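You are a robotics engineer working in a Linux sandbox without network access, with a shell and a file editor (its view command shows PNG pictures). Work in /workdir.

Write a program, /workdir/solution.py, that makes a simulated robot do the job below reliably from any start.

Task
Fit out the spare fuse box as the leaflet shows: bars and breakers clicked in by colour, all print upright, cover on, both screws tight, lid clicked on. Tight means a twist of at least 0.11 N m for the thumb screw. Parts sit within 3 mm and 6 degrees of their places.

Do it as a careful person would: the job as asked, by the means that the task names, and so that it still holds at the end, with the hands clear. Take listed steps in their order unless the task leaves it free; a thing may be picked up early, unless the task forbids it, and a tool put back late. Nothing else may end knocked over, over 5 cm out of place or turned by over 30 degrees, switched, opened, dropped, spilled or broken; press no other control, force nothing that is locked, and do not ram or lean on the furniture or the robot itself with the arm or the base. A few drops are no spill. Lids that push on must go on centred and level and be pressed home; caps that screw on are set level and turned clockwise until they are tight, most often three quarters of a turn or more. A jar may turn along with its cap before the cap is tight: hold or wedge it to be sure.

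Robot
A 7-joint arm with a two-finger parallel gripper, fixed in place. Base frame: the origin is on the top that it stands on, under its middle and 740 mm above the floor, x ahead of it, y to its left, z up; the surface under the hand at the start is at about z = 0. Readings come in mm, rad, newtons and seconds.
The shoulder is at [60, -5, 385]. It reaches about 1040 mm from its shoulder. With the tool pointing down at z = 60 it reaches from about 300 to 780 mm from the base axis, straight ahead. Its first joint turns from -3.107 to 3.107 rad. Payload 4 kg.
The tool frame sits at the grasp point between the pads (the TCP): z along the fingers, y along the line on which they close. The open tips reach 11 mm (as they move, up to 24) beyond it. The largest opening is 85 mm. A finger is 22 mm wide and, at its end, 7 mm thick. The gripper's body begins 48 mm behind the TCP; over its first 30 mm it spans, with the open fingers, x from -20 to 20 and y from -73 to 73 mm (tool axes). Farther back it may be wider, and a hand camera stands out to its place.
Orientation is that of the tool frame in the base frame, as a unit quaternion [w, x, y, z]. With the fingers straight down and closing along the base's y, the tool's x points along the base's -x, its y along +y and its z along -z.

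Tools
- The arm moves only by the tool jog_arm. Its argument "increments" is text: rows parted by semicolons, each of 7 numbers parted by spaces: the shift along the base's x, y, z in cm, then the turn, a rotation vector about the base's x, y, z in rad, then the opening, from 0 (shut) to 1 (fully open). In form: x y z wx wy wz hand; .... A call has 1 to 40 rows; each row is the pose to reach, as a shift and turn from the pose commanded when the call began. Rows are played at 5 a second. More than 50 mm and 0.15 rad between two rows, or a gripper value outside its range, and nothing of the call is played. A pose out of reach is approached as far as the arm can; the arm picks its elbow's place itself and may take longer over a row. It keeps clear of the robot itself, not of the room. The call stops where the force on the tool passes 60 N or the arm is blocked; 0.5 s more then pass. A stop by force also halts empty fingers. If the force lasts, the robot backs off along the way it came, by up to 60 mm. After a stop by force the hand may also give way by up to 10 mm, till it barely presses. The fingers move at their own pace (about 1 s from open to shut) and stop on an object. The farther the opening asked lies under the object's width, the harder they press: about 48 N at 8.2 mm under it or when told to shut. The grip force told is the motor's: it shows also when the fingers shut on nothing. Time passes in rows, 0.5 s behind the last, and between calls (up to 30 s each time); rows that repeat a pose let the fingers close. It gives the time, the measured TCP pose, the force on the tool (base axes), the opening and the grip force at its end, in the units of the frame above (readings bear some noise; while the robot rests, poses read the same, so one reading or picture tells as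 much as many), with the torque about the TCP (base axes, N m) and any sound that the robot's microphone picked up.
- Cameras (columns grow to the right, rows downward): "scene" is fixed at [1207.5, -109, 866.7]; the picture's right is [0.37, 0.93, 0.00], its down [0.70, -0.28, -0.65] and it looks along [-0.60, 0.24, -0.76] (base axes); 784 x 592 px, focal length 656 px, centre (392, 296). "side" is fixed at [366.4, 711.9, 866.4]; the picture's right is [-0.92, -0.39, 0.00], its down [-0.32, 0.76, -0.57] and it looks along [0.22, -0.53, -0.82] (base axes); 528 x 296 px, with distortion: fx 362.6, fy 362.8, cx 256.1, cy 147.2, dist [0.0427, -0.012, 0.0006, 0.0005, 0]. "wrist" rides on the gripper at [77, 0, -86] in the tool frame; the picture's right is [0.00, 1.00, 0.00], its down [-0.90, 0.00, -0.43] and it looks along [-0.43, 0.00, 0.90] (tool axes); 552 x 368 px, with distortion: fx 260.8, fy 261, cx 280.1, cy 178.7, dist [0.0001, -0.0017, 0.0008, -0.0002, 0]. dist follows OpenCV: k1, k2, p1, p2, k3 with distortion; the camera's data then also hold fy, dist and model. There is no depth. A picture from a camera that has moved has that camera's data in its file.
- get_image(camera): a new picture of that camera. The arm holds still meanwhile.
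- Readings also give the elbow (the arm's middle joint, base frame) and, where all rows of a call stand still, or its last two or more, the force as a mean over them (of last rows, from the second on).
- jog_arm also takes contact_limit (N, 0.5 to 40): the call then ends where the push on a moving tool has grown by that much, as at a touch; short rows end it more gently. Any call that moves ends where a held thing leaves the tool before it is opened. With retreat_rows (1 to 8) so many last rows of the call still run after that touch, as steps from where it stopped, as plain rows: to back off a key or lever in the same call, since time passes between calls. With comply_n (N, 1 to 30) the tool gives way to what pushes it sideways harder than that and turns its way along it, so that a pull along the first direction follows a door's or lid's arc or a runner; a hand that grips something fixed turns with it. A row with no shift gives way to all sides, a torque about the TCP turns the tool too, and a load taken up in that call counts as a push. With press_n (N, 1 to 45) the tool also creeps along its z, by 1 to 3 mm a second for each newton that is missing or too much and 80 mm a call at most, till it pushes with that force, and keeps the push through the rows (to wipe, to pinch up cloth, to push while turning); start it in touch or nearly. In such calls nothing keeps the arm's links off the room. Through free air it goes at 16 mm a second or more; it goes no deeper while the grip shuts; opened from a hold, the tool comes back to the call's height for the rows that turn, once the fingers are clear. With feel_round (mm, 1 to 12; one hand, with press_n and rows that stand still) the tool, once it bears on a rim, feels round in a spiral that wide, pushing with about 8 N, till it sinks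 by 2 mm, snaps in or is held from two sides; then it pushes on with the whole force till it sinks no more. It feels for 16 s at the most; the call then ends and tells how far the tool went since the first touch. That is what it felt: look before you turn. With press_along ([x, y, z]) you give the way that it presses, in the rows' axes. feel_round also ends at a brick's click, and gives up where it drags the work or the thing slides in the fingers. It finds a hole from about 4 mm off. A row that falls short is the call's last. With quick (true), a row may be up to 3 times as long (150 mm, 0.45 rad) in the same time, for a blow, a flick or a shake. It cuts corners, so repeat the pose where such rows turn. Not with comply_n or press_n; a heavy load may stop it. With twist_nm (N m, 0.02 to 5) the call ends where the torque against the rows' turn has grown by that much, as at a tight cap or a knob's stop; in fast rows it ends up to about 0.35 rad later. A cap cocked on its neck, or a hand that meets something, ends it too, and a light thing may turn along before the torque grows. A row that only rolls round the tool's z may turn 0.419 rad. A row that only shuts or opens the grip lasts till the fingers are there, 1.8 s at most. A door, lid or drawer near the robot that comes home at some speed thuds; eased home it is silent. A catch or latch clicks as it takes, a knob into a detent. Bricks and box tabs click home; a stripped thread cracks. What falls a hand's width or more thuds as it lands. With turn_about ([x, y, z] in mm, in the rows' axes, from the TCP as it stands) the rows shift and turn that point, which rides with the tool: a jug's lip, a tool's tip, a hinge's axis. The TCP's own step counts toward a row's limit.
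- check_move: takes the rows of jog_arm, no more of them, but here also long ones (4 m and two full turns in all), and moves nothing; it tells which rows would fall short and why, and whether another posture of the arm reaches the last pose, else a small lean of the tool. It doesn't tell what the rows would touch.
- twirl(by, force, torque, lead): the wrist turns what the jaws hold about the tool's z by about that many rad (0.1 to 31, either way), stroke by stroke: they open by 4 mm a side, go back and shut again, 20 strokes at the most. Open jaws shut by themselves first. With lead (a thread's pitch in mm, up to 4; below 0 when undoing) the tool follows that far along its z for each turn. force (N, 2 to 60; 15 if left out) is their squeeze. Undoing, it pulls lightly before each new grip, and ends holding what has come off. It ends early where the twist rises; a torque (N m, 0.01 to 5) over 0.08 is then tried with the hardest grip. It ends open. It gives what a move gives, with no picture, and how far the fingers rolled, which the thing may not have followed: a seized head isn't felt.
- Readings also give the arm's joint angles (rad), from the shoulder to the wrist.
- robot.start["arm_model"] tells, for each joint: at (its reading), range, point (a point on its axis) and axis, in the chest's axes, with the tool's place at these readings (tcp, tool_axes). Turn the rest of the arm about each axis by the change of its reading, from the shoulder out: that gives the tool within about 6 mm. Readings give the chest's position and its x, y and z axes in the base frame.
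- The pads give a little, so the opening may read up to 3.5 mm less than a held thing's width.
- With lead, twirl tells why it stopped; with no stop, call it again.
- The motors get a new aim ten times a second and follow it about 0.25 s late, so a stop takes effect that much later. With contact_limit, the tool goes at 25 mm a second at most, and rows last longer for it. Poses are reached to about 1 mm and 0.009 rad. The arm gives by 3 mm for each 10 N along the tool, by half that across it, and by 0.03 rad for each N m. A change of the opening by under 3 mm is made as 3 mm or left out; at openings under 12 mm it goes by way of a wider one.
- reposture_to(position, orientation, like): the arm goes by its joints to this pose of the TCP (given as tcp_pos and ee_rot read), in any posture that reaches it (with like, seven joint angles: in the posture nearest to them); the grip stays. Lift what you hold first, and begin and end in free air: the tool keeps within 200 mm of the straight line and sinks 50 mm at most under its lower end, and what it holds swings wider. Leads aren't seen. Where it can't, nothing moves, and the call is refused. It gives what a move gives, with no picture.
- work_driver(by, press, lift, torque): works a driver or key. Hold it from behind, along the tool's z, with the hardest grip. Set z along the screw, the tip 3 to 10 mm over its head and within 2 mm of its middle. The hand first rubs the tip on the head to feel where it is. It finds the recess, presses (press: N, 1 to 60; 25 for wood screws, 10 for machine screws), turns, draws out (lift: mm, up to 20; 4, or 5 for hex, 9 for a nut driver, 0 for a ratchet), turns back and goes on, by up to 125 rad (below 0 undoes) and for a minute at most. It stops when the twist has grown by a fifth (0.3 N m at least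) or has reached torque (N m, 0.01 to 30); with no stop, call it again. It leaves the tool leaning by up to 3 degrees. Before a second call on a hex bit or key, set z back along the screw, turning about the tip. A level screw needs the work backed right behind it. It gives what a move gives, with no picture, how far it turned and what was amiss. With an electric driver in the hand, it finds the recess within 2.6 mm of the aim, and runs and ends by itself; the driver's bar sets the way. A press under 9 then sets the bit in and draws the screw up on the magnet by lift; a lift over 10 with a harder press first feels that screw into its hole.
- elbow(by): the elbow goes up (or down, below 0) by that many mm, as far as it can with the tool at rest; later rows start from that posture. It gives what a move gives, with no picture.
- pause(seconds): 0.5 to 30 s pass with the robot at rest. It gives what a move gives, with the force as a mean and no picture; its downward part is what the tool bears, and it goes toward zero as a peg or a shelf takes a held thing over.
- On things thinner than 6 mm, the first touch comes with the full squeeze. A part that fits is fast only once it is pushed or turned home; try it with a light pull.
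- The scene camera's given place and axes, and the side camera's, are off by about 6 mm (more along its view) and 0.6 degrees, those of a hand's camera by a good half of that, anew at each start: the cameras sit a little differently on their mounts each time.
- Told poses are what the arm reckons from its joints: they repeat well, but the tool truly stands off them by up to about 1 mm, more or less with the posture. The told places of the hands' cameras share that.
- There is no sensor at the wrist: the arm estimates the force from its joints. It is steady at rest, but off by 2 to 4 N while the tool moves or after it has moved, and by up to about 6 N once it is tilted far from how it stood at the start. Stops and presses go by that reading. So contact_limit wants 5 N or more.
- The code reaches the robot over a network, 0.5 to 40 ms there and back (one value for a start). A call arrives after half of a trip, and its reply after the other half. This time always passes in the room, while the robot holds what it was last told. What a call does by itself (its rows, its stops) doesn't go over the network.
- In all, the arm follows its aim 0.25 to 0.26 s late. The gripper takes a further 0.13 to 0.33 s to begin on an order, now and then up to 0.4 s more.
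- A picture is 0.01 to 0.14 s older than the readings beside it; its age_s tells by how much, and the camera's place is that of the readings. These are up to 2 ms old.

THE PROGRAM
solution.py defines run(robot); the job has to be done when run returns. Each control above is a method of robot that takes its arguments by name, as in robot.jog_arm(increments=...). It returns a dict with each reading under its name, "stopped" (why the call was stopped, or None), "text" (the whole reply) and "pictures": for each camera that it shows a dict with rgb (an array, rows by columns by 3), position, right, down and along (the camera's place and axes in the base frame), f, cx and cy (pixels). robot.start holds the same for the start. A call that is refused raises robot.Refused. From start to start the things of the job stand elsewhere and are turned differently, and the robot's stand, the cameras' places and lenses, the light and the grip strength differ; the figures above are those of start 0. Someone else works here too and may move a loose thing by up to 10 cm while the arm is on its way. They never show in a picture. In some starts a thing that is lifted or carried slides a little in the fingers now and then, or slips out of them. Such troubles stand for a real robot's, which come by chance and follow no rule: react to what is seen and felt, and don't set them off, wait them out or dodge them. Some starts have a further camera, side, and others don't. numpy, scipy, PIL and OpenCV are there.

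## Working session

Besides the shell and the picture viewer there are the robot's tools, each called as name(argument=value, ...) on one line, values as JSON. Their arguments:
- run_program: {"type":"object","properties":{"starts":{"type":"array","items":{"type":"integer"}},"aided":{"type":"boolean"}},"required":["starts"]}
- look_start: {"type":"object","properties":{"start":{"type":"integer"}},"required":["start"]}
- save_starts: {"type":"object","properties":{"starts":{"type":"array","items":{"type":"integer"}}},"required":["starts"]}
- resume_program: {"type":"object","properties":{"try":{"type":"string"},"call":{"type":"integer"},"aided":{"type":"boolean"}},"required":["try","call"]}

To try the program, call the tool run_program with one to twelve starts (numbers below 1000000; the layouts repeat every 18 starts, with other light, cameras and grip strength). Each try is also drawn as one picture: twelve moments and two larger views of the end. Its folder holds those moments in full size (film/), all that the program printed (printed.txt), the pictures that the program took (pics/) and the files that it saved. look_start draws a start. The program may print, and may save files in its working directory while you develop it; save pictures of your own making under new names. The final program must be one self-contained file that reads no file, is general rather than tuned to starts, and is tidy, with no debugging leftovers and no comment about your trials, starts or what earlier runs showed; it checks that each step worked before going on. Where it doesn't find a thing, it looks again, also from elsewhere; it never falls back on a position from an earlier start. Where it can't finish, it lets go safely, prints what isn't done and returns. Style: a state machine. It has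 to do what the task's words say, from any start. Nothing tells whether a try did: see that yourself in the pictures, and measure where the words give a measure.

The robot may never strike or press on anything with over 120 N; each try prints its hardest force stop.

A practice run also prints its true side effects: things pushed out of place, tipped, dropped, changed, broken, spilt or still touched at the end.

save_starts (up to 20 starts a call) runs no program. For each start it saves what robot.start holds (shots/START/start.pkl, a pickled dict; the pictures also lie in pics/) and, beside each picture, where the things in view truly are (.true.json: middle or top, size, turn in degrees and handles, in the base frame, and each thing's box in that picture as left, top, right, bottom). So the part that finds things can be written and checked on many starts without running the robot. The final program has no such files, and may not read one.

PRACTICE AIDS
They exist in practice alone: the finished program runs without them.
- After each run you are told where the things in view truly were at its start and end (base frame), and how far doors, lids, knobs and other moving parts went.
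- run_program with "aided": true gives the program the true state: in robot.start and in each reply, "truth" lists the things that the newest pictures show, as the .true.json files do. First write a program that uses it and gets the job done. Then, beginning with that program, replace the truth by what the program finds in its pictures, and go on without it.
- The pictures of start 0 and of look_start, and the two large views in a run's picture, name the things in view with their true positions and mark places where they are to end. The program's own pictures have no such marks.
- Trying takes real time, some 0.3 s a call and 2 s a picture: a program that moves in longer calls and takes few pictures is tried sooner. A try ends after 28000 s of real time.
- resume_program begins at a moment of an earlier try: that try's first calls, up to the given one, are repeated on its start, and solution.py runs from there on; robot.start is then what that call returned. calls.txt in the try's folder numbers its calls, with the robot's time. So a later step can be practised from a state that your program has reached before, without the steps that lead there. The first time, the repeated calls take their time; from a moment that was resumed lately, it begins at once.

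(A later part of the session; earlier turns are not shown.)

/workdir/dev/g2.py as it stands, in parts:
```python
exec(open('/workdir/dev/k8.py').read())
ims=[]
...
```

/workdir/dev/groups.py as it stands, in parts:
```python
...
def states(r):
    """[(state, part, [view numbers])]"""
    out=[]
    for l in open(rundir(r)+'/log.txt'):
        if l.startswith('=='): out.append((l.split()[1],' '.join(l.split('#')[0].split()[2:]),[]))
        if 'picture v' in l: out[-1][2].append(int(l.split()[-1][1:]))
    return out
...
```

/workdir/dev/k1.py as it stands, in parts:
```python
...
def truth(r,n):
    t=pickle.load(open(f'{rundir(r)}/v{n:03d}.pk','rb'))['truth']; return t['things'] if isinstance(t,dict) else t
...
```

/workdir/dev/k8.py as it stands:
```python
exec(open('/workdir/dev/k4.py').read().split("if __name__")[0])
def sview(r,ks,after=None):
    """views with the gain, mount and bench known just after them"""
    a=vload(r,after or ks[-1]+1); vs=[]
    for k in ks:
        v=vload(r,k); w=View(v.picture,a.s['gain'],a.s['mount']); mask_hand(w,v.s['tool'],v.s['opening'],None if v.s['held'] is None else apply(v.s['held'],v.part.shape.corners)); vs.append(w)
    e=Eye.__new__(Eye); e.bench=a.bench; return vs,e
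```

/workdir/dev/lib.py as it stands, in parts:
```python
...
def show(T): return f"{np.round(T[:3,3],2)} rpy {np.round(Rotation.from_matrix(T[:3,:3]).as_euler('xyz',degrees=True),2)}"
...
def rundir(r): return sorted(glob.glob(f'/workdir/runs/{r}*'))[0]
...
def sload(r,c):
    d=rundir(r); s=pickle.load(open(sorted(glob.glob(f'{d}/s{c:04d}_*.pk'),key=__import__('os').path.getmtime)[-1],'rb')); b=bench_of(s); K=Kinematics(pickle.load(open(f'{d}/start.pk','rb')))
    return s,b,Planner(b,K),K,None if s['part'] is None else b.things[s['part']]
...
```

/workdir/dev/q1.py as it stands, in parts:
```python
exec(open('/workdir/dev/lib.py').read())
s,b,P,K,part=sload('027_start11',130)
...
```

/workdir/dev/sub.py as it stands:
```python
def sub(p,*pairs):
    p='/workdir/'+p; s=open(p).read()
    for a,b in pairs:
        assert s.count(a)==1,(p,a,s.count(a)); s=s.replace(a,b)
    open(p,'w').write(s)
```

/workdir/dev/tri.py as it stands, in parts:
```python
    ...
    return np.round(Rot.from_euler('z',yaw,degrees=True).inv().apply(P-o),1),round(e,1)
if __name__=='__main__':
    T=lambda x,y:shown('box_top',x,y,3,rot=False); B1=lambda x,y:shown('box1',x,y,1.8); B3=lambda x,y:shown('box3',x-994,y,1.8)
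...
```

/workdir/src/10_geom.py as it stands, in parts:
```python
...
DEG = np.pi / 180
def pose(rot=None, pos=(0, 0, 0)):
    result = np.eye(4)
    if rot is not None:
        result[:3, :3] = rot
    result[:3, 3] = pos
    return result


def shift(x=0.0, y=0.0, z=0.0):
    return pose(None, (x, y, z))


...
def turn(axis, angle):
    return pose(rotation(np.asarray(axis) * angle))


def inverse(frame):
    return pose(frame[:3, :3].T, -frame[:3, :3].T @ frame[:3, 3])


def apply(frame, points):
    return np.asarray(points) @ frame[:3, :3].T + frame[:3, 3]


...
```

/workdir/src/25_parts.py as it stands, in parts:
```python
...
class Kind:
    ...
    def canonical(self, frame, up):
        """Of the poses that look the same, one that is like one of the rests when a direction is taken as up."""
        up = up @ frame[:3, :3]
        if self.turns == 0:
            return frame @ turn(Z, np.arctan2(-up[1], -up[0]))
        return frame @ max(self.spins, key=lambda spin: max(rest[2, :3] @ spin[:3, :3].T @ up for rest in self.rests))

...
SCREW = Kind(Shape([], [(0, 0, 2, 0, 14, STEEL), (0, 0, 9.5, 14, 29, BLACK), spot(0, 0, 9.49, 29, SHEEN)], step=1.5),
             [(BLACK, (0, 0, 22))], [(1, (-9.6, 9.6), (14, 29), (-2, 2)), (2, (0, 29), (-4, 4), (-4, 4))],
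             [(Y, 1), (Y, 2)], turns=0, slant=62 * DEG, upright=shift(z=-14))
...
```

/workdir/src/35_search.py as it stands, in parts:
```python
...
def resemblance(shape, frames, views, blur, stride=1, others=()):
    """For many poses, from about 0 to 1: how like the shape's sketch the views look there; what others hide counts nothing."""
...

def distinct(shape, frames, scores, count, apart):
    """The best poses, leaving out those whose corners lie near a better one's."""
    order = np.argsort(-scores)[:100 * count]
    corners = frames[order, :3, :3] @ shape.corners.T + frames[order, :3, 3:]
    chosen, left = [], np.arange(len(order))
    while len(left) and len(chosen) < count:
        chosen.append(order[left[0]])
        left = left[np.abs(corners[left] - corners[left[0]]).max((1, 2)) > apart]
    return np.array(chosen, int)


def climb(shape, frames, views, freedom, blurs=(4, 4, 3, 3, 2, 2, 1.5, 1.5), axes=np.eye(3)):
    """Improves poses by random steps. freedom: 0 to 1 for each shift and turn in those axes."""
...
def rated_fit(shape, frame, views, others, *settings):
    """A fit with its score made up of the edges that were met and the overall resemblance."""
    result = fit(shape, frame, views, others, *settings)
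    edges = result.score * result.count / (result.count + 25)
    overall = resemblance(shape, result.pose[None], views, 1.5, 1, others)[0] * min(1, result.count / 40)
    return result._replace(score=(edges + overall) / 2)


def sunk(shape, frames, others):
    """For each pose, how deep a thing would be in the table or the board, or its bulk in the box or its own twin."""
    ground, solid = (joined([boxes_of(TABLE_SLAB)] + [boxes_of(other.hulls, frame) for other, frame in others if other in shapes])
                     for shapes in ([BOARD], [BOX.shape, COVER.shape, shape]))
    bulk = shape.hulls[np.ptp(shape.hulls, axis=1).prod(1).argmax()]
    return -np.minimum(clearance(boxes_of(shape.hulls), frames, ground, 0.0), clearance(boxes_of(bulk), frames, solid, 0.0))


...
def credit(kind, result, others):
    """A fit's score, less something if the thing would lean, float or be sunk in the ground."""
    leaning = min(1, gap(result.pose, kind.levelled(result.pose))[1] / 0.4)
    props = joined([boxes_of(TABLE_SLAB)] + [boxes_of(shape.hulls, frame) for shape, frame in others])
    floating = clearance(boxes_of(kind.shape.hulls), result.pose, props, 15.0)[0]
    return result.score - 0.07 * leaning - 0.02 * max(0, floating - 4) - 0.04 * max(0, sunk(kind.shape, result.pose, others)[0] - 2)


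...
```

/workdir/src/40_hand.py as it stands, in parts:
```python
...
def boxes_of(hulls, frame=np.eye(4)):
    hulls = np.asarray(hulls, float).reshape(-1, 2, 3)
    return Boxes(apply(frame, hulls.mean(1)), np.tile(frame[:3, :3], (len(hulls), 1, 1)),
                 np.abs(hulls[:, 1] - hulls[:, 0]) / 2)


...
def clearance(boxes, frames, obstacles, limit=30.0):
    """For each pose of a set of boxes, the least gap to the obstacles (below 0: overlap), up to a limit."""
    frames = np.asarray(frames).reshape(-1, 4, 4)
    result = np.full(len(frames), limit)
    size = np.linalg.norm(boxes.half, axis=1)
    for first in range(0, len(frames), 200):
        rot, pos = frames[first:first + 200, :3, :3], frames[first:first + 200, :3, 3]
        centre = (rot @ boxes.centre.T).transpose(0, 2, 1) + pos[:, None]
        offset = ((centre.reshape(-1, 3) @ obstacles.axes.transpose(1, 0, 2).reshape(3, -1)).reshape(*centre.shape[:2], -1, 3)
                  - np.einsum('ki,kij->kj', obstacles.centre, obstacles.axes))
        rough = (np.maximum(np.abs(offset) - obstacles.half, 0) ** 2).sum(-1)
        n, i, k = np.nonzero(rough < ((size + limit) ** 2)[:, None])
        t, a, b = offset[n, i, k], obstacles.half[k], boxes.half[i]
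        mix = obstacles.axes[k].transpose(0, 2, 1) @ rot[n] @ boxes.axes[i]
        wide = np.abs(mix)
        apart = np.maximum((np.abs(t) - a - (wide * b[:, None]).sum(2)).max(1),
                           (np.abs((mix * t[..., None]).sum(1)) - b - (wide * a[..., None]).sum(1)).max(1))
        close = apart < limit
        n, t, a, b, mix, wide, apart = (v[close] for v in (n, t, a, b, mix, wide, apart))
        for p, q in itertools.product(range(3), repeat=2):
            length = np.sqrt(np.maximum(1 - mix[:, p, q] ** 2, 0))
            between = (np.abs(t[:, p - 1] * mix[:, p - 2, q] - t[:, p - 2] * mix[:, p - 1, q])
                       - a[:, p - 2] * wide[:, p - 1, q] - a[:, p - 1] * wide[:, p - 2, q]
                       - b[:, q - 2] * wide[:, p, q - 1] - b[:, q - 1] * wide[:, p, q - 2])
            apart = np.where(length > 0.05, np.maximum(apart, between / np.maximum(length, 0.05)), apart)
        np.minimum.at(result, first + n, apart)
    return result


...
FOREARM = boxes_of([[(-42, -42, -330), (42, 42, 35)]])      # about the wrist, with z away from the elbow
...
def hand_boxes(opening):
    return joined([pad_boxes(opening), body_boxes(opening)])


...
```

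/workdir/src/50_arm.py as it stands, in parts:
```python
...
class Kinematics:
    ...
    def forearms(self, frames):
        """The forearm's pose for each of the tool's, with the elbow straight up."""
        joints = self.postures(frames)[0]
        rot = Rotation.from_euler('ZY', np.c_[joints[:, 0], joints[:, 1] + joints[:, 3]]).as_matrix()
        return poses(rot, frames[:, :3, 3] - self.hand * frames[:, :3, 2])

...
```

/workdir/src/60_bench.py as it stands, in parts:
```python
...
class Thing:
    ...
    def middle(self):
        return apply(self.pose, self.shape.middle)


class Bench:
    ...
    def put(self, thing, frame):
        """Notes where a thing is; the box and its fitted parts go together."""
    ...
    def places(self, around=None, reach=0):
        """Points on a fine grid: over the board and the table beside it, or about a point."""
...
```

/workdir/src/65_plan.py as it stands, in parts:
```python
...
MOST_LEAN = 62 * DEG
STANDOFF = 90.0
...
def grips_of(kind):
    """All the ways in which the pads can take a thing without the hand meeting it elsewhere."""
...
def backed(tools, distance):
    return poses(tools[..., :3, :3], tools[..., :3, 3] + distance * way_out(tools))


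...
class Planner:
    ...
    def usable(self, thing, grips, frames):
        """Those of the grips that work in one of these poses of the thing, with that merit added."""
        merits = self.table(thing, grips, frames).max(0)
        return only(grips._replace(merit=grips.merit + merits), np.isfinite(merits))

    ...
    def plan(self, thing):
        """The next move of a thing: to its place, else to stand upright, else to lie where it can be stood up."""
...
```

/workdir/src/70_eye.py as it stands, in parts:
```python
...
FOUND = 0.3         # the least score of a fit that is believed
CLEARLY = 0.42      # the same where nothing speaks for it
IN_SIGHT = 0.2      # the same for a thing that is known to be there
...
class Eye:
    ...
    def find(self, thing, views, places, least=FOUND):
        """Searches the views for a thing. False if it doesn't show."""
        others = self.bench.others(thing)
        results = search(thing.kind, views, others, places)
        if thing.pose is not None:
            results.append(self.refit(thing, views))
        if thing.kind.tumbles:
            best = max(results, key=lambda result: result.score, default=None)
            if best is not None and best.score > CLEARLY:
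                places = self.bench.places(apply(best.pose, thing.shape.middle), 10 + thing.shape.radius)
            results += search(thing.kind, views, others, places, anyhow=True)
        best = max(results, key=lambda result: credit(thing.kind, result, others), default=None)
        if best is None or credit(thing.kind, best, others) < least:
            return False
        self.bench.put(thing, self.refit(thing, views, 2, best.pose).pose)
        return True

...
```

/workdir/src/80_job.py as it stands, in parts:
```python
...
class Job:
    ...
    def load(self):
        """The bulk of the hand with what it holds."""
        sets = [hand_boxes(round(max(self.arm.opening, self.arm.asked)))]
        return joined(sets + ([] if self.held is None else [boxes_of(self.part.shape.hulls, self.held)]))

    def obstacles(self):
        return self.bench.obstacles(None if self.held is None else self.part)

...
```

View /workdir/v/o.png

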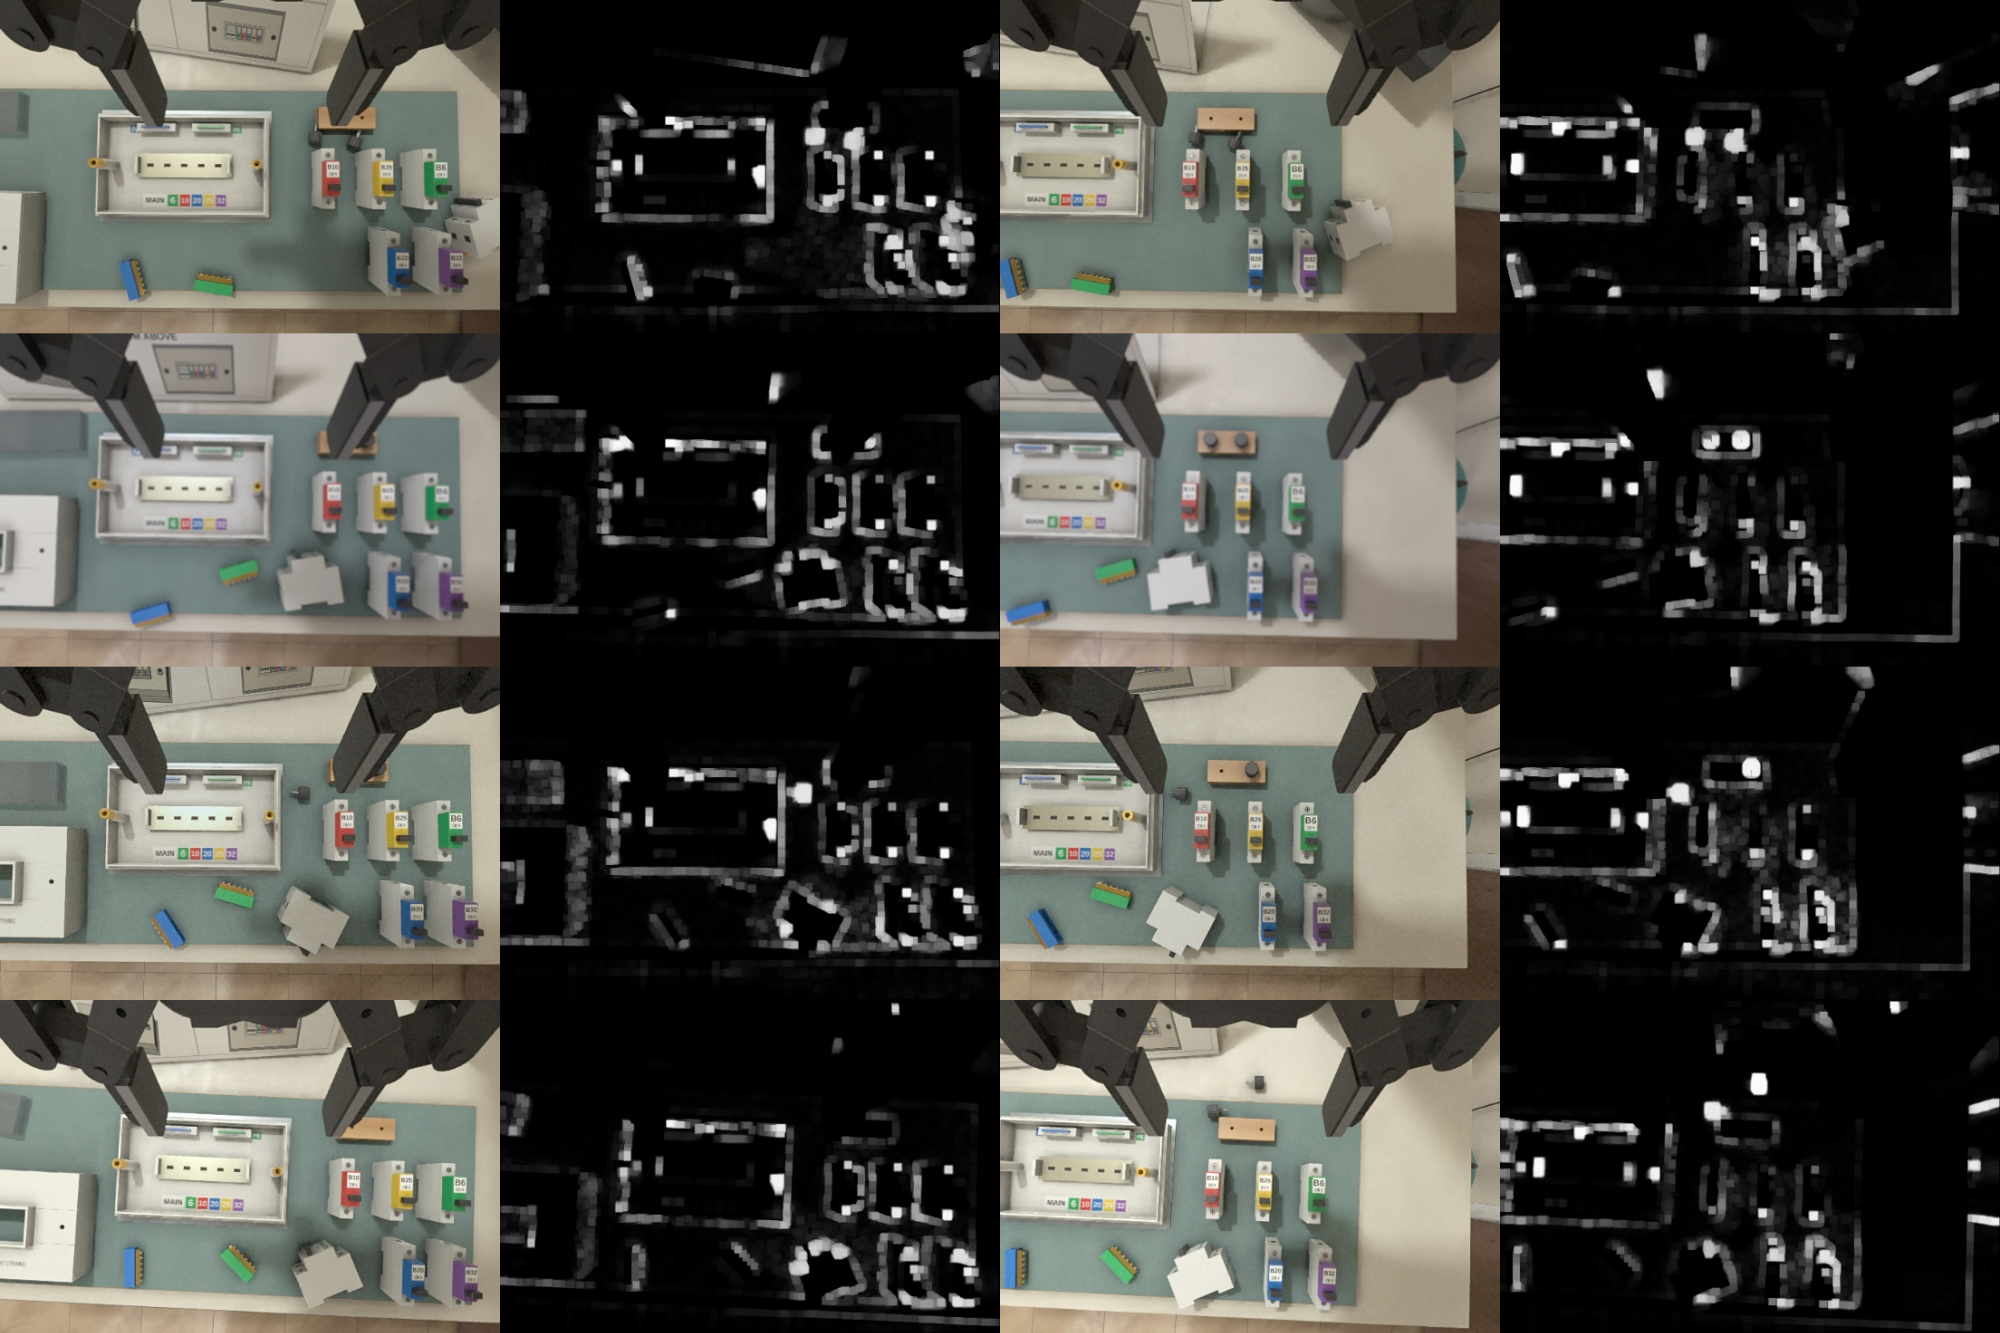

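```bash
cd /workdir; export OMP_NUM_THREADS=1 OPENBLAS_NUM_THREADS=1; cat > dev/g3.py <<'E'
exec(open('/workdir/dev/k8.py').read())
def best_fits(shape, guesses, views, others, freedom):
    def near(fr,tag,sc=None):
        m=fr[:,:3,:3]@[0,0,21.5]+fr[:,:3,3]
        print('  ',tag,len(fr),[ (lambda i: (len(i), None if sc is None or not len(i) else round(sc[i].max(),2)))(np.flatnonzero(np.linalg.norm(m-c,axis=1)<11)) for c in C], '' if sc is None else round(sc.max(),2))
    s=resemblance(shape, guesses, views, 4, 3); near(guesses,'guesses',s)
    guesses = guesses[np.argsort(-s)[:2500]]
    scores = resemblance(shape, guesses, views, 4) - (sunk(shape, guesses, others) > 6.5); near(guesses,'top',scores)
    i=distinct(shape, guesses, scores, 40, 8); near(guesses[i],'distinct',scores[i])
    frames, scores = climb(shape, guesses[i], views, freedom)
    scores = scores - (sunk(shape, frames, others) > 6.5); near(frames,'climbed',scores)
    R=[rated_fit(shape, frames[index], views, others, freedom * [8, 8, 8, 0.2, 0.2, 0.2], (4, 2))
            for index in distinct(shape, frames, scores, 5, 4) if scores[index] > scores.max() - 0.15]
    for q in R: print('     ',apply(q.pose,shape.middle).round(),'up',q.pose[2,2].round(2),f'{q.score:.2f} c{credit(SCREW,q,others):.2f} n{q.count:.0f}')
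    return R
for r in sys.argv[1:]:
    ks=[s[2] for s in states(r) if s[0]=='survey'][0]; vs,e=sview(r,ks); b=e.bench
    C=list({tuple(x['centre']) for k in ks for x in truth(r,k) if x['name'].startswith('thumb')}); print(r,C,'holder',b.holder.pose is not None and show(b.holder.pose))
    for t in b.screws: t.pose=None
    for t in b.screws: print(t.name,e.find(t,vs,b.places()))
E
python3 dev/g3.py 026_start6 027_start12 027_start15
```

```text
026_start6 [(334.0, 102.0, 20.0), (371.0, 53.0, 20.0)] holder [323.94  69.24  10.23] rpy [  0.     0.01 135.14]
   guesses 13800 [(546, np.float64(0.46)), (501, np.float64(0.48))] 0.55
   top 2500 [(186, np.float64(0.41)), (105, np.float64(0.43))] 0.47
   distinct 40 [(3, np.float64(0.41)), (3, np.float64(0.43))] 0.47
   climbed 40 [(3, np.float64(0.37)), (3, np.float64(0.53))] 0.66
      [426. -12.  23.] up 0.25 0.27 c0.03 n317
      [439. -19.  36.] up 0.28 0.37 c0.27 n642
      [ 581. -165.   26.] up 0.25 0.36 c0.20 n367
      [429. -13.  27.] up 0.26 0.39 c0.21 n476
      [ 587. -168.   22.] up 0.27 0.43 c0.16 n396
   guesses 50000 [(0, None), (0, None)] 0.67
   top 2500 [(0, None), (0, None)] 0.7
   distinct 40 [(0, None), (0, None)] 0.7
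   climbed 40 [(0, None), (0, None)] 0.7
      [ 583. -167.   22.] up 0.47 0.34 c0.03 n396
      [ 582. -164.   32.] up 0.27 0.40 c0.27 n436
      [ 583. -169.   23.] up 0.28 0.28 c0.01 n337
      [ 581. -163.   30.] up 0.18 0.36 c0.26 n435
      [ 584. -167.   28.] up 0.28 0.37 c0.19 n370
left screw False
   guesses 13800 [(546, np.float64(0.46)), (501, np.float64(0.48))] 0.55
   top 2500 [(186, np.float64(0.41)), (105, np.float64(0.43))] 0.47
   distinct 40 [(3, np.float64(0.41)), (3, np.float64(0.43))] 0.47
   climbed 40 [(3, np.float64(0.37)), (3, np.float64(0.53))] 0.68
      [428. -13.  24.] up 0.23 0.27 c0.07 n332
      [430. -13.  28.] up 0.25 0.40 c0.23 n499
      [434. -18.  26.] up 0.21 0.25 c0.09 n352
      [ 581. -166.   26.] up 0.26 0.35 c0.15 n342
      [ 585. -166.   25.] up 0.32 0.39 c0.17 n437
   guesses 50000 [(4104, np.float64(0.46)), (4396, np.float64(0.6))] 0.61
   top 2500 [(299, np.float64(0.41)), (446, np.float64(0.54))] 0.56
   distinct 40 [(0, None), (15, np.float64(0.54))] 0.56
   climbed 40 [(0, None), (22, np.float64(0.49))] 0.62
      [429. -12.  30.] up 0.29 0.38 c0.21 n523
      [430. -13.  29.] up 0.26 0.40 c0.25 n551
      [430. -13.  30.] up 0.26 0.41 c0.24 n528
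      [506. -94.  24.] up 0.42 0.26 c-0.12 n655
      [505. -89.  29.] up 0.36 0.33 c0.07 n676
right screw False
027_start12 [(339.0, 125.0, 27.0), (308.0, 156.0, 27.0)] holder [324.23 139.35  10.11] rpy [  0.02   0.02 135.39]
   guesses 13800 [(221, np.float64(0.48)), (228, np.float64(0.52))] 0.55
   top 2500 [(115, np.float64(0.49)), (149, np.float64(0.56))] 0.56
   distinct 40 [(6, np.float64(0.49)), (9, np.float64(0.56))] 0.56
   climbed 40 [(6, np.float64(0.54)), (9, np.float64(0.62))] 0.64
      [430.  57.  26.] up 0.3 0.36 c0.16 n418
      [310. 155.  41.] up -0.99 0.53 c0.51 n365
      [431.  57.  28.] up 0.3 0.38 c0.20 n463
      [432.  53.  20.] up 0.24 0.26 c0.01 n348
      [309. 155.  26.] up 1.0 0.61 c0.61 n401
   guesses 50000 [(0, None), (4090, np.float64(0.56))] 0.57
   top 2500 [(0, None), (1072, np.float64(0.58))] 0.58
   distinct 40 [(0, None), (29, np.float64(0.58))] 0.58
   climbed 40 [(0, None), (40, np.float64(0.64))] 0.64
      [310. 155.  41.] up -0.99 0.53 c0.51 n365
      [310. 155.  42.] up -0.99 0.53 c0.51 n362
      [310. 155.  40.] up -1.0 0.49 c0.48 n358
      [309. 155.  26.] up 1.0 0.63 c0.63 n404
      [309. 155.  26.] up 1.0 0.61 c0.60 n391
left screw True
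   guesses 13800 [(221, np.float64(0.48)), (0, None)] 0.55
   top 2500 [(117, np.float64(0.49)), (0, None)] 0.49
   distinct 40 [(7, np.float64(0.49)), (0, None)] 0.49
   climbed 40 [(7, np.float64(0.58)), (0, None)] 0.64
      [431.  57.  28.] up 0.3 0.38 c0.20 n472
      [431.  57.  27.] up 0.27 0.37 c0.21 n429
      [427.  58.  23.] up 0.31 0.27 c-0.00 n350
      [340. 124.  26.] up 1.0 0.63 c0.63 n440
      [585. -96.  29.] up 0.27 0.34 c0.20 n331
   guesses 50000 [(4242, np.float64(0.54)), (0, None)] 0.54
   top 2500 [(883, np.float64(0.58)), (0, None)] 0.58
   distinct 40 [(31, np.float64(0.58)), (0, None)] 0.58
   climbed 40 [(38, np.float64(0.58)), (0, None)] 0.58
      [334. 125.  27.] up 0.78 0.48 c0.41 n382
      [340. 124.  26.] up 1.0 0.61 c0.60 n441
      [342. 124.  42.] up -0.99 0.49 c0.46 n438
      [340. 124.  26.] up 1.0 0.62 c0.61 n444
      [334. 126.  27.] up 0.78 0.46 c0.39 n383
right screw True
027_start15 [(337.0, 160.0, 20.0), (263.0, 163.0, 10.0)] holder [322.99 211.18  10.04] rpy [  0.01   0.01 135.09]
   guesses 13800 [(563, np.float64(0.46)), (556, np.float64(0.67))] 0.67
   top 2500 [(244, np.float64(0.51)), (365, np.float64(0.64))] 0.64
   distinct 40 [(7, np.float64(0.51)), (23, np.float64(0.64))] 0.64
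   climbed 40 [(7, np.float64(0.51)), (24, np.float64(0.74))] 0.74
      [261. 163.   8.] up -0.0 0.74 c0.73 n300
      [261. 163.   8.] up -0.01 0.74 c0.63 n299
      [261. 163.   8.] up -0.0 0.72 c0.65 n301
      [262. 163.   9.] up -0.06 0.73 c0.70 n288
      [261. 163.   8.] up -0.01 0.75 c0.74 n298
   guesses 50000 [(0, None), (3977, np.float64(0.67))] 0.67
   top 2500 [(0, None), (1235, np.float64(0.63))] 0.63
   distinct 40 [(0, None), (40, np.float64(0.63))] 0.63
   climbed 40 [(0, None), (39, np.float64(0.76))] 0.76
      [261. 163.   8.] up 0.0 0.75 c0.70 n302
      [261. 163.   8.] up 0.0 0.75 c0.74 n302
      [261. 163.   8.] up 0.0 0.74 c0.72 n301
      [261. 163.   8.] up -0.01 0.73 c0.72 n300
      [261. 163.   8.] up -0.0 0.74 c0.71 n304
left screw True
   guesses 13800 [(563, np.float64(0.46)), (4, np.float64(0.06))] 0.51
   top 2500 [(297, np.float64(0.51)), (0, None)] 0.51
   distinct 40 [(13, np.float64(0.51)), (0, None)] 0.51
   climbed 40 [(13, np.float64(0.5)), (0, None)] 0.65
      [428. 129.  27.] up 0.24 0.34 c0.16 n343
      [432. 123.  23.] up 0.29 0.20 c-0.03 n283
      [429. 130.  27.] up 0.17 0.36 c0.25 n340
      [428. 128.  24.] up 0.26 0.25 c0.02 n238
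   guesses 50000 [(4702, np.float64(0.57)), (0, None)] 0.6
   top 2500 [(669, np.float64(0.54)), (0, None)] 0.57
   distinct 40 [(21, np.float64(0.54)), (0, None)] 0.57
   climbed 40 [(22, np.float64(0.57)), (0, None)] 0.65
      [432. 125.  28.] up 0.3 0.30 c0.08 n365
      [426. 129.  25.] up 0.31 0.25 c-0.08 n330
      [429. 129.  28.] up 0.19 0.36 c0.23 n363
      [427. 129.  26.] up 0.24 0.30 c0.06 n256
      [434. 127.  35.] up 0.18 0.37 c0.32 n429
right screw True
```

```bash
cd /workdir; export OMP_NUM_THREADS=1 OPENBLAS_NUM_THREADS=1; cat > /tmp/e.py <<'E'
exec(open('/workdir/dev/sub.py').read())
sub('src/35_search.py',
('''    scores = resemblance(shape, guesses, views, 4) - (sunk(shape, guesses, others) > 6.5)
    frames, scores = climb(shape, guesses[distinct(shape, guesses, scores, 40, 8)], views, freedom)
    scores = scores - (sunk(shape, frames, others) > 6.5)
    return [rated_fit(shape, frames[index], views, others, freedom * [8, 8, 8, 0.2, 0.2, 0.2], (4, 2))
            for index in distinct(shape, frames, scores, 5, 4) if scores[index] > scores.max() - 0.15]
''','''    scores = resemblance(shape, guesses, views, 4) - (sunk(shape, guesses, others) > 6.5)
    guesses = guesses[distinct(shape, guesses, scores, 100, 8)]
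    guesses = guesses[np.argsort(-resemblance(shape, guesses, views, 4, 2, others))[:40]]
    frames = np.r_[guesses, climb(shape, guesses, views, freedom)[0]]
    scores = resemblance(shape, frames, views, 2, 1, others) - 0.04 * np.maximum(sunk(shape, frames, others) - 2, 0)
    return [rated_fit(shape, frames[index], views, others, freedom * [8, 8, 8, 0.2, 0.2, 0.2], (4, 2))
            for index in distinct(shape, frames, scores, 6, 5) if scores[index] > scores.max() - 0.15]
'''))
E
python3 /tmp/e.py; (time python3 dev/k9.py 026_start6 026_start0 026_start3 026_start4 026_start10 026_start14 027_start8 > /tmp/a.txt 2>&1) 2>&1 | grep real & python3 dev/k9.py 027_start11 027_start12 027_start13 027_start15 027_start16 027_start5 027_start7  > /tmp/b.txt 2>&1; wait; cat /tmp/a.txt /tmp/b.txt
```

```text
real	5m6.622s
026_start6 left screw d1 c0.51 n695 | right screw d485 c0.32 n65 [856.  34.  16.]
026_start0 left screw d3 c0.56 n521 | right screw d1 c0.53 n364
026_start3 left screw d3 c0.64 n236 | right screw d3 c0.55 n720
026_start4 left screw d1 c0.68 n524 | right screw d1 c0.66 n327
026_start10 left screw d1 c0.61 n236 | right screw d1 c0.51 n480
026_start14 left screw d3 c0.71 n364 | right screw d1 c0.60 n349
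027_start8 left screw d1 c0.64 n447 | right screw d0 c0.55 n458
027_start11 left screw d1 c0.58 n563 | right screw d8 c0.55 n100 [234.  76.  15.]
027_start12 left screw d2 c0.58 n442 | right screw d2 c0.62 n403
027_start13 left screw d2 c0.68 n698 | right screw d2 c0.59 n298
027_start15 left screw d2 c0.72 n298 | right screw d1 c0.51 n523
027_start16 left screw d1 c0.65 n408 | right screw d1 c0.51 n717
027_start5 left screw d1 c0.62 n353 | right screw d1 c0.60 n240
027_start7 left screw d1 c0.69 n389 | right screw d2 c0.60 n680
```

```bash
cd /workdir; export OMP_NUM_THREADS=1 OPENBLAS_NUM_THREADS=1; cat > /tmp/e.py <<'E'
exec(open('/workdir/dev/sub.py').read())
sub('src/70_eye.py',("credit(thing.kind, best, others) < least:","credit(thing.kind, best, others) < (CLEARLY if thing.kind is SCREW else least):"),
("CLEARLY = 0.42      # the same where nothing speaks for it","CLEARLY = 0.42      # the same where nothing speaks for it, or where a shadow could pass for the thing"))
E
python3 /tmp/e.py; cat > dev/p3.py <<'E'
exec(open('/workdir/dev/lib.py').read())
import os
# random lying poses of one part among the others; how often the planner gets it to its place
def world(r,name):
    c=[int(f.split('/')[-1][1:5]) for f in sorted(glob.glob(rundir(r)+'/s*_choose.pk'))][0]
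    s,b,P,K,_=sload(r,c); b.box.fitted=True
    for t in b.screws: 
        if t.pose is not None and t.middle[2]>35: t.pose=None
    part=[t for t in b.parts if t.name==name][0]
    for t in b.parts[:b.parts.index(part)]: t.fitted=True
    b.put(b.box,b.box.pose); return b,P,part
def scatter(b,part,rng,xs,ys,rests):
    while True:
        rest=part.kind.rests[rng.choice(rests)]; m=apply(rest,part.shape.middle)
        T=b.board@shift(rng.uniform(*xs),rng.uniform(*ys),0)@turn(Z,rng.uniform(0,7))@shift(-m[0],-m[1])@rest
        c=apply(inverse(b.board)@T,part.shape.middle); on=abs(c[0])<420 and abs(c[1])<155
        T=shift(z=10*on)@T; part.pose=T
        if clearance(boxes_of(part.shape.hulls),T,b.obstacles(part),5)[0]>0.8 and len(b.places(part.middle,4)): return
def chain(b,P,part):
    s=''
    for i in range(5):
        pl=P.plan(part)
        if pl is None: return s+' NONE'
        s+=f' w{pl.width:.0f}'; part.pose=pl.goal
        if pl.final: return s
    return s+' LOOP'
if __name__=='__main__':
    name=sys.argv[1]; xs,ys,rests=eval(sys.argv[2]); N=int(sys.argv[3]); rng=np.random.default_rng(int(os.environ.get('SEED',0))); res={}
    for i in range(N):
        r=['027_start11','027_start12','027_start13','027_start15','027_start16','027_start5','027_start7','027_start8','026_start6','026_start3'][i%10]
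        b,P,part=world(r,name); scatter(b,part,rng,xs,ys,rests); T=part.pose; s=chain(b,P,part); res[s]=res.get(s,0)+1
        if 'NONE' in s or 'LOOP' in s: print(r,s,apply(inverse(b.board)@T,part.shape.middle).round(),apply(T,part.shape.middle).round(),flush=True); pickle.dump((r,name,T),open(f'/tmp/f_{name[:4]}{i}.pk','wb'))
    print(res)
E
python3 - <<'E'
exec(open('/workdir/dev/lib.py').read())
s,b,P,K,part=sload('027_start11',130)
b.modules[4].pose=shift(368.5,221.3,10)@turn(Z,135*DEG)
for i in range(4):
    t=time.time(); pl=P.plan(part); print(pl.width,pl.final,show(pl.tool),show(pl.goal),time.time()-t); part.pose=pl.goal
    if pl.final: break
for t in b.things: print(t.name,apply(inverse(b.board),t.middle).round())
E
(timeout 500 python3 dev/p3.py 'main switch' '(150,480),(-150,120),[1,2]' 60 > /tmp/a.txt 2>&1 &  timeout 500 python3 dev/p3.py 'left screw' '(130,420),(30,290),[1]' 100 > /tmp/b.txt 2>&1; wait); cat /tmp/a.txt /tmp/b.txt
```

```text
50.0 False [13.95 36.22 25.  ] rpy [ 90.    0.  -97.5] [456.62 265.69  27.75] rpy [  4.6  -90.   130.44] 3.7137601375579834
45.0 False [10.19  0.   75.06] rpy [180.   37.5   0. ] [483.15 239.19  10.  ] rpy [-0.    0.   67.54] 0.5303423404693604
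45.0 True [-0.    0.   72.69] rpy [180.   0.   0.] [575.99 -12.19  18.5 ] rpy [  0.   0. 135.] 0.19637203216552734
fuse box [ 2. 37. 40.]
screw holder [242. 109.  19.]
blue bar [-38.  92.  43.]
green bar [42. 92. 43.]
main switch [-43.  37.  56.]
green breaker [337.  19.  47.]
red breaker [202.  19.  48.]
blue breaker [287. -93.  47.]
yellow breaker [268.  19.  48.]
purple breaker [354. -93.  47.]
cover [-288.  -53.   37.]
left screw [242. 248.  96.]
right screw [184. 126.  20.]
lid [-268.   87.   20.]
{' w50 w45 w45': 25, ' w45 w45': 14, ' w61 w45 w45': 13, ' w45 w45 w45': 8}
```

```bash
cd /workdir; export OMP_NUM_THREADS=1 OPENBLAS_NUM_THREADS=1; sed -i "s/    print(res)/        if time.time()-T0>float(os.environ.get('T',480)): break\n    print(res)/; s/^if __name__=='__main__':/T0=time.time()\nif __name__=='__main__':/" dev/p3.py; (T=300 timeout 500 python3 dev/p3.py 'blue bar' '(-150,330),(-170,-40),[1]' 100 > /tmp/a.txt 2>&1 &  T=300 timeout 500 python3 dev/p3.py 'left screw' '(130,420),(30,290),[1]' 100 > /tmp/b.txt 2>&1; wait); cat /tmp/a.txt /tmp/b.txt
```

```text
027_start7  NONE [   7. -154.   16.] [675. 159.  16.]
027_start5  NONE [-142. -154.   16.] [852.  55.  16.]
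027_start5  NONE [-141. -153.   16.] [850.  55.  16.]
{' w56 w56': 44, ' w56 w56 w56': 53, ' NONE': 3}
```

```bash
cd /workdir; export OMP_NUM_THREADS=1 OPENBLAS_NUM_THREADS=1; cat > /tmp/t.py <<'E'
exec(open('/workdir/dev/p3.py').read().split("T0=time")[0])
import faulthandler; faulthandler.dump_traceback_later(60,exit=True)
for f in sorted(glob.glob('/tmp/f_blue*')):
    r,name,T=pickle.load(open(f,'rb')); b,P,part=world(r,name); part.pose=T; print(r,show(T),[ (t.name,round(float(clearance(boxes_of(part.shape.hulls),T,boxes_of(t.shape.hulls,t.pose),60)[0]))) for t in b.things if t is not part and t.pose is not None and clearance(boxes_of(part.shape.hulls),T,boxes_of(t.shape.hulls,t.pose),60)[0]<60])
b,P,part=world('027_start11','left screw'); rng=np.random.default_rng(0)
scatter(b,part,rng,(130,420),(30,290),[1]); print(part.middle); t=time.time(); print(chain(b,P,part),time.time()-t)
E
python3 /tmp/t.py
```

```text
Timeout (0:01:00)!
Thread 0x00007fb501ec3780 (most recent call first):
  File "/workdir/src/60_bench.py", line 88 in obstacles
  File "<string>", line 18 in scatter
  File "/tmp/t.py", line 6 in <module>
```

```bash
cd /workdir; export OMP_NUM_THREADS=1 OPENBLAS_NUM_THREADS=1; cat > /tmp/t.py <<'E'
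exec(open('/workdir/dev/p3.py').read().split("T0=time")[0])
for f in sorted(glob.glob('/tmp/f_blue*')):
    r,name,T=pickle.load(open(f,'rb')); b,P,part=world(r,name); part.pose=T; print(r,show(T),[ (t.name,round(float(clearance(boxes_of(part.shape.hulls),T,boxes_of(t.shape.hulls,t.pose),60)[0]))) for t in b.things if t is not part and t.pose is not None and clearance(boxes_of(part.shape.hulls),T,boxes_of(t.shape.hulls,t.pose),60)[0]<60])
b,P,part=world('027_start11','left screw')
T=b.board@shift(300,-50,10)@SCREW.rests[1]; print(show(T),clearance(boxes_of(part.shape.hulls),T,b.obstacles(part),5), SCREW.shape.hulls, SCREW.rests[1])
E
timeout 100 python3 /tmp/t.py
```

```text
027_start7 [683.43 167.5   16.1 ] rpy [ 90.     0.   -46.42] [('green bar', 5)]
027_start5 [861.22  61.84  16.1 ] rpy [ 90.     0.   -52.03] [('cover', 10)]
027_start5 [859.24  62.32  16.1 ] rpy [ 90.     0.   -48.74] [('cover', 10)]
[394.73 292.16  19.5 ] rpy [175.4   90.   -49.56] [0] [[[-2.  -2.   0. ]
  [ 2.   2.  14. ]]

 [[-9.5 -9.5 14. ]
  [ 9.5  9.5 29. ]]] [[ 0.   0.   1.   0. ]
 [ 0.   1.   0.   0. ]
 [-1.   0.   0.   9.5]
 [ 0.   0.   0.   1. ]]
```

```bash
cd /workdir; export OMP_NUM_THREADS=1 OPENBLAS_NUM_THREADS=1; sed -i 's/result = np.full(len(frames), limit)/result = np.full(len(frames), limit, float)/' src/40_hand.py; cat > /tmp/t.py <<'E'
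exec(open('/workdir/dev/lib.py').read())
for n in range(18):
    S={}
    for f in glob.glob(f'/workdir/shots/{n}/pics/*.true.json'):
        t=json.load(open(f)); t=t['things'] if isinstance(t,dict) else t
        for x in t:
            if 'centre' in x: S[x['name'],tuple(round(v) for v in x['centre'])]=x
    if not S: continue
    g={k[0]:x for k,x in S.items()}; red=[x for k,x in S.items() if 'board' in k[0] or 'mat' in k[0]]
    B=shift(*red[0]['centre'][:2])@turn(Z,135*DEG) if red else None
    if B is None: print(n,list(g)); continue
    print(n,B[:2,3],' '.join(f"{k[0][:7]}{apply(inverse(B),x['centre'])[:2].round().astype(int)}".replace(' ',',') for k,x in sorted(S.items()) if any(w in k[0] for w in ('bar','main','thumb','cover','spare','leaf','lid'))))
E
python3 /tmp/t.py; (T=400 SEED=1 timeout 500 python3 dev/p3.py 'left screw' '(130,420),(30,290),[1]' 200 > /tmp/a.txt 2>&1 &  T=400 timeout 500 python3 dev/p3.py 'left screw' '(130,420),(30,290),[1]' 200 > /tmp/b.txt 2>&1; wait); cat /tmp/a.txt /tmp/b.txt
```

```text
0 ['spare fuse box', 'fuse box cover', 'blue neutral bar', 'green earth bar', 'wide main switch module', 'six amp breaker', 'ten amp breaker', 'twenty amp breaker', 'twenty-five amp breaker', 'thirty-two amp breaker', 'thumb screw', 'smoked lid', 'fuse box leaflet', 'yellow t-shirt']
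1 ['spare fuse box', 'fuse box cover', 'blue neutral bar', 'green earth bar', 'wide main switch module', 'six amp breaker', 'ten amp breaker', 'twenty amp breaker', 'twenty-five amp breaker', 'thirty-two amp breaker', 'thumb screw', 'smoked lid', 'fuse box leaflet']
3 [605. -60.] blue,ne[-155,-129] fuse,bo[-377,,-56] fuse,bo[-59,296] green,e[,,80,-134] smoked,[-233,,,93] spare,f[-8,13] thumb,s[239,192] thumb,s[161,,71] wide,ma[,167,-134]
4 ['spare fuse box', 'fuse box cover', 'blue neutral bar', 'green earth bar', 'wide main switch module', 'six amp breaker', 'ten amp breaker', 'twenty amp breaker', 'twenty-five amp breaker', 'thirty-two amp breaker', 'thumb screw', 'smoked lid']
5 [640.  46.] blue,ne[,-25,-136] fuse,bo[-290,,-55] fuse,bo[-33,274] green,e[,50,-94] smoked,[-270,,,85] spare,f[,0,35] thumb,s[239,198] thumb,s[262,107] wide,ma[205,-95]
6 [569. -25.] blue,ne[,-74,-134] fuse,bo[-339,,-78] green,e[,,45,-140] smoked,[-315,,112] spare,f[,1,35] thumb,s[195,,85] wide,ma[432,-43]
7 [569.  46.] blue,ne[,-21,-123] fuse,bo[-290,,-55] fuse,bo[,,5,309] green,e[,,51,-157] smoked,[-301,,116] spare,f[,0,35] thumb,s[262,107] thumb,s[161,,63] wide,ma[,431,-100]
8 [569.  46.] blue,ne[,-32,-128] fuse,bo[-290,,-55] fuse,bo[-33,279] green,e[,,87,-132] smoked,[-270,,,85] spare,f[,0,35] thumb,s[240,167] thumb,s[214,136] wide,ma[,161,-126]
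9 [640.  48.] blue,ne[-70,-83] fuse,bo[-368,,-68] green,e[,,67,-103] smoked,[-360,,101] spare,f[,0,35] thumb,s[251,185] thumb,s[186,111] wide,ma[,211,-104]
10 ['spare fuse box', 'fuse box cover', 'blue neutral bar', 'green earth bar', 'wide main switch module', 'six amp breaker', 'ten amp breaker', 'twenty amp breaker', 'twenty-five amp breaker', 'thirty-two amp breaker', 'thumb screw', 'smoked lid', 'fuse box leaflet']
11 [569.  46.] blue,ne[-30,-96] fuse,bo[-290,,-55] green,e[168,-95] smoked,[-270,,,85] spare,f[,0,35] thumb,s[253,219] thumb,s[182,124] wide,ma[402,-58]
12 [569.  46.] blue,ne[,-47,-153] fuse,bo[-290,,-55] fuse,bo[-83,272] green,e[,82,-88] smoked,[-226,,117] spare,f[,0,35] thumb,s[262,107] thumb,s[218,107] wide,ma[180,-88]
13 [605.  81.] blue,ne[,-38,-129] fuse,bo[-290,,-55] fuse,bo[,,8,310] green,e[,61,-76] smoked,[-269,,,86] spare,f[,1,35] thumb,s[262,107] thumb,s[153,,74] wide,ma[,164,-115]
14 [569.  46.] blue,ne[,-30,-158] fuse,bo[-290,,-55] fuse,bo[-30,293] green,e[,,66,-102] smoked,[-216,,,96] spare,f[20,40] thumb,s[243,181] thumb,s[262,107] wide,ma[,143,-126]
15 [569. 117.] blue,ne[-100,-117] fuse,bo[-290,,-55] fuse,bo[-28,304] green,e[,,58,-103] smoked,[-349,,113] spare,f[,0,35] thumb,s[249,184] thumb,s[194,134] wide,ma[,180,-100]
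16 [569.  46.] blue,ne[-115,-115] fuse,bo[-290,,-55] fuse,bo[,,7,273] green,e[,78,-98] smoked,[-361,,,98] spare,f[,0,35] thumb,s[260,142] thumb,s[180,,97] wide,ma[419,,30]
17 [605. -60.] blue,ne[-71,-83] fuse,bo[-290,,-55] fuse,bo[-17,291] green,e[,,56,-161] smoked,[-269,,,86] spare,f[,0,35] thumb,s[247,157] thumb,s[218,141] wide,ma[205,-95]
027_start15  NONE [226. 235.  10.] [254. 102.   9.]
027_start12  NONE [173. 243.  10.] [277.  -5.   9.]
{' w19 w19': 9, ' w19': 19, ' NONE': 2, ' w29 w19': 9}
027_start11  NONE [230. 142.  19.] [309. 107.  19.]
027_start16  NONE [250. 243.  10.] [222.  50.   9.]
{' w19 w19': 16, ' w19': 11, ' w29 w19': 6, ' NONE': 2}
```

```bash
cd /workdir; export OMP_NUM_THREADS=1 OPENBLAS_NUM_THREADS=1
ls /tmp/f_*; cat > /tmp/t.py <<'E'
exec(open('/workdir/dev/p3.py').read().split("T0=time")[0])
for f in sorted(glob.glob('/tmp/f_left*')):
    r,name,T=pickle.load(open(f,'rb')); b,P,part=world(r,name); part.pose=T; K=P.kinematics; B=boxes_of(part.shape.hulls)
    print(r,apply(T,part.shape.middle).round(),'axis in board',(b.board[:3,:3].T@T[:3,2]).round(2),[ (t.name,round(float(clearance(B,T,boxes_of(t.shape.hulls,t.pose),60)[0]))) for t in b.things if t is not part and t.pose is not None and clearance(B,T,boxes_of(t.shape.hulls,t.pose),60)[0]<60], 'leaflet',clearance(B,T,boxes_of([(-214, -4, -150), (214, 304, 6)], b.leaflet),200.),apply(inverse(b.leaflet),T[:3,3]).round())
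    g=grips_of(SCREW); part.pose=SCREW.canonical(T,Z); tools=part.pose@g.tool; down=tools[:,2,2]<-np.cos(MOST_LEAN); tools=tools[down]; w=g.width[down]
    ease=np.minimum(*(K.ease(backed(tools,d)) for d in (0,STANDOFF))); ob=b.obstacles(part)
    fa=clearance(FOREARM,K.forearms(tools),ob,36.)-30
    h=np.array([[clearance(hand_boxes(ww+e),backed(t,d),ob,6.)[0] for e,d in ((0,0),(10,0),(10,30),(10,90))] for t,ww in zip(tools[::5],w[::5])])
    print('  n',len(tools),'ease',(ease>0).sum(),'forearm',((ease>0)&(fa>1.8)).sum(),'hand/5',(h>1.8).sum(0),'both',((h.min(1)>1.8)&((ease>0)&(fa>1.8))[::5]).sum(),'usable',len(P.usable(part,g,[part.pose]).merit),flush=True)
E
timeout 500 python3 /tmp/t.py
```

```text
/tmp/f_blue16.pk
/tmp/f_blue45.pk
/tmp/f_blue55.pk
/tmp/f_left11.pk
/tmp/f_left20.pk
/tmp/f_left24.pk
/tmp/f_left3.pk
027_start12 [277.  -5.   9.] axis in board [ 0.07 -1.    0.  ] [] leaflet [32.01] [254.  52. -79.]
  n 10370 ease 2482 forearm 1179 hand/5 [ 84 100 280 826] both 0 usable 0
027_start11 [309. 107.  19.] axis in board [0.89 0.46 0.  ] [('screw holder', 8), ('right screw', 18)] leaflet [77.32] [292.  -4.  38.]
  n 10370 ease 2530 forearm 2208 hand/5 [  52   11 1331 1493] both 0 usable 0
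027_start16 [222.  50.   9.] axis in board [-0.32 -0.95  0.  ] [] leaflet [17.04] [248.  55. -83.]
  n 10370 ease 2378 forearm 1564 hand/5 [ 24  28  99 346] both 0 usable 0
027_start15 [254. 102.   9.] axis in board [-0.52  0.85  0.  ] [] leaflet [3.55] [239.   3.   4.]
  n 10370 ease 2523 forearm 2133 hand/5 [   6    3  231 1315] both 0 usable 0
```

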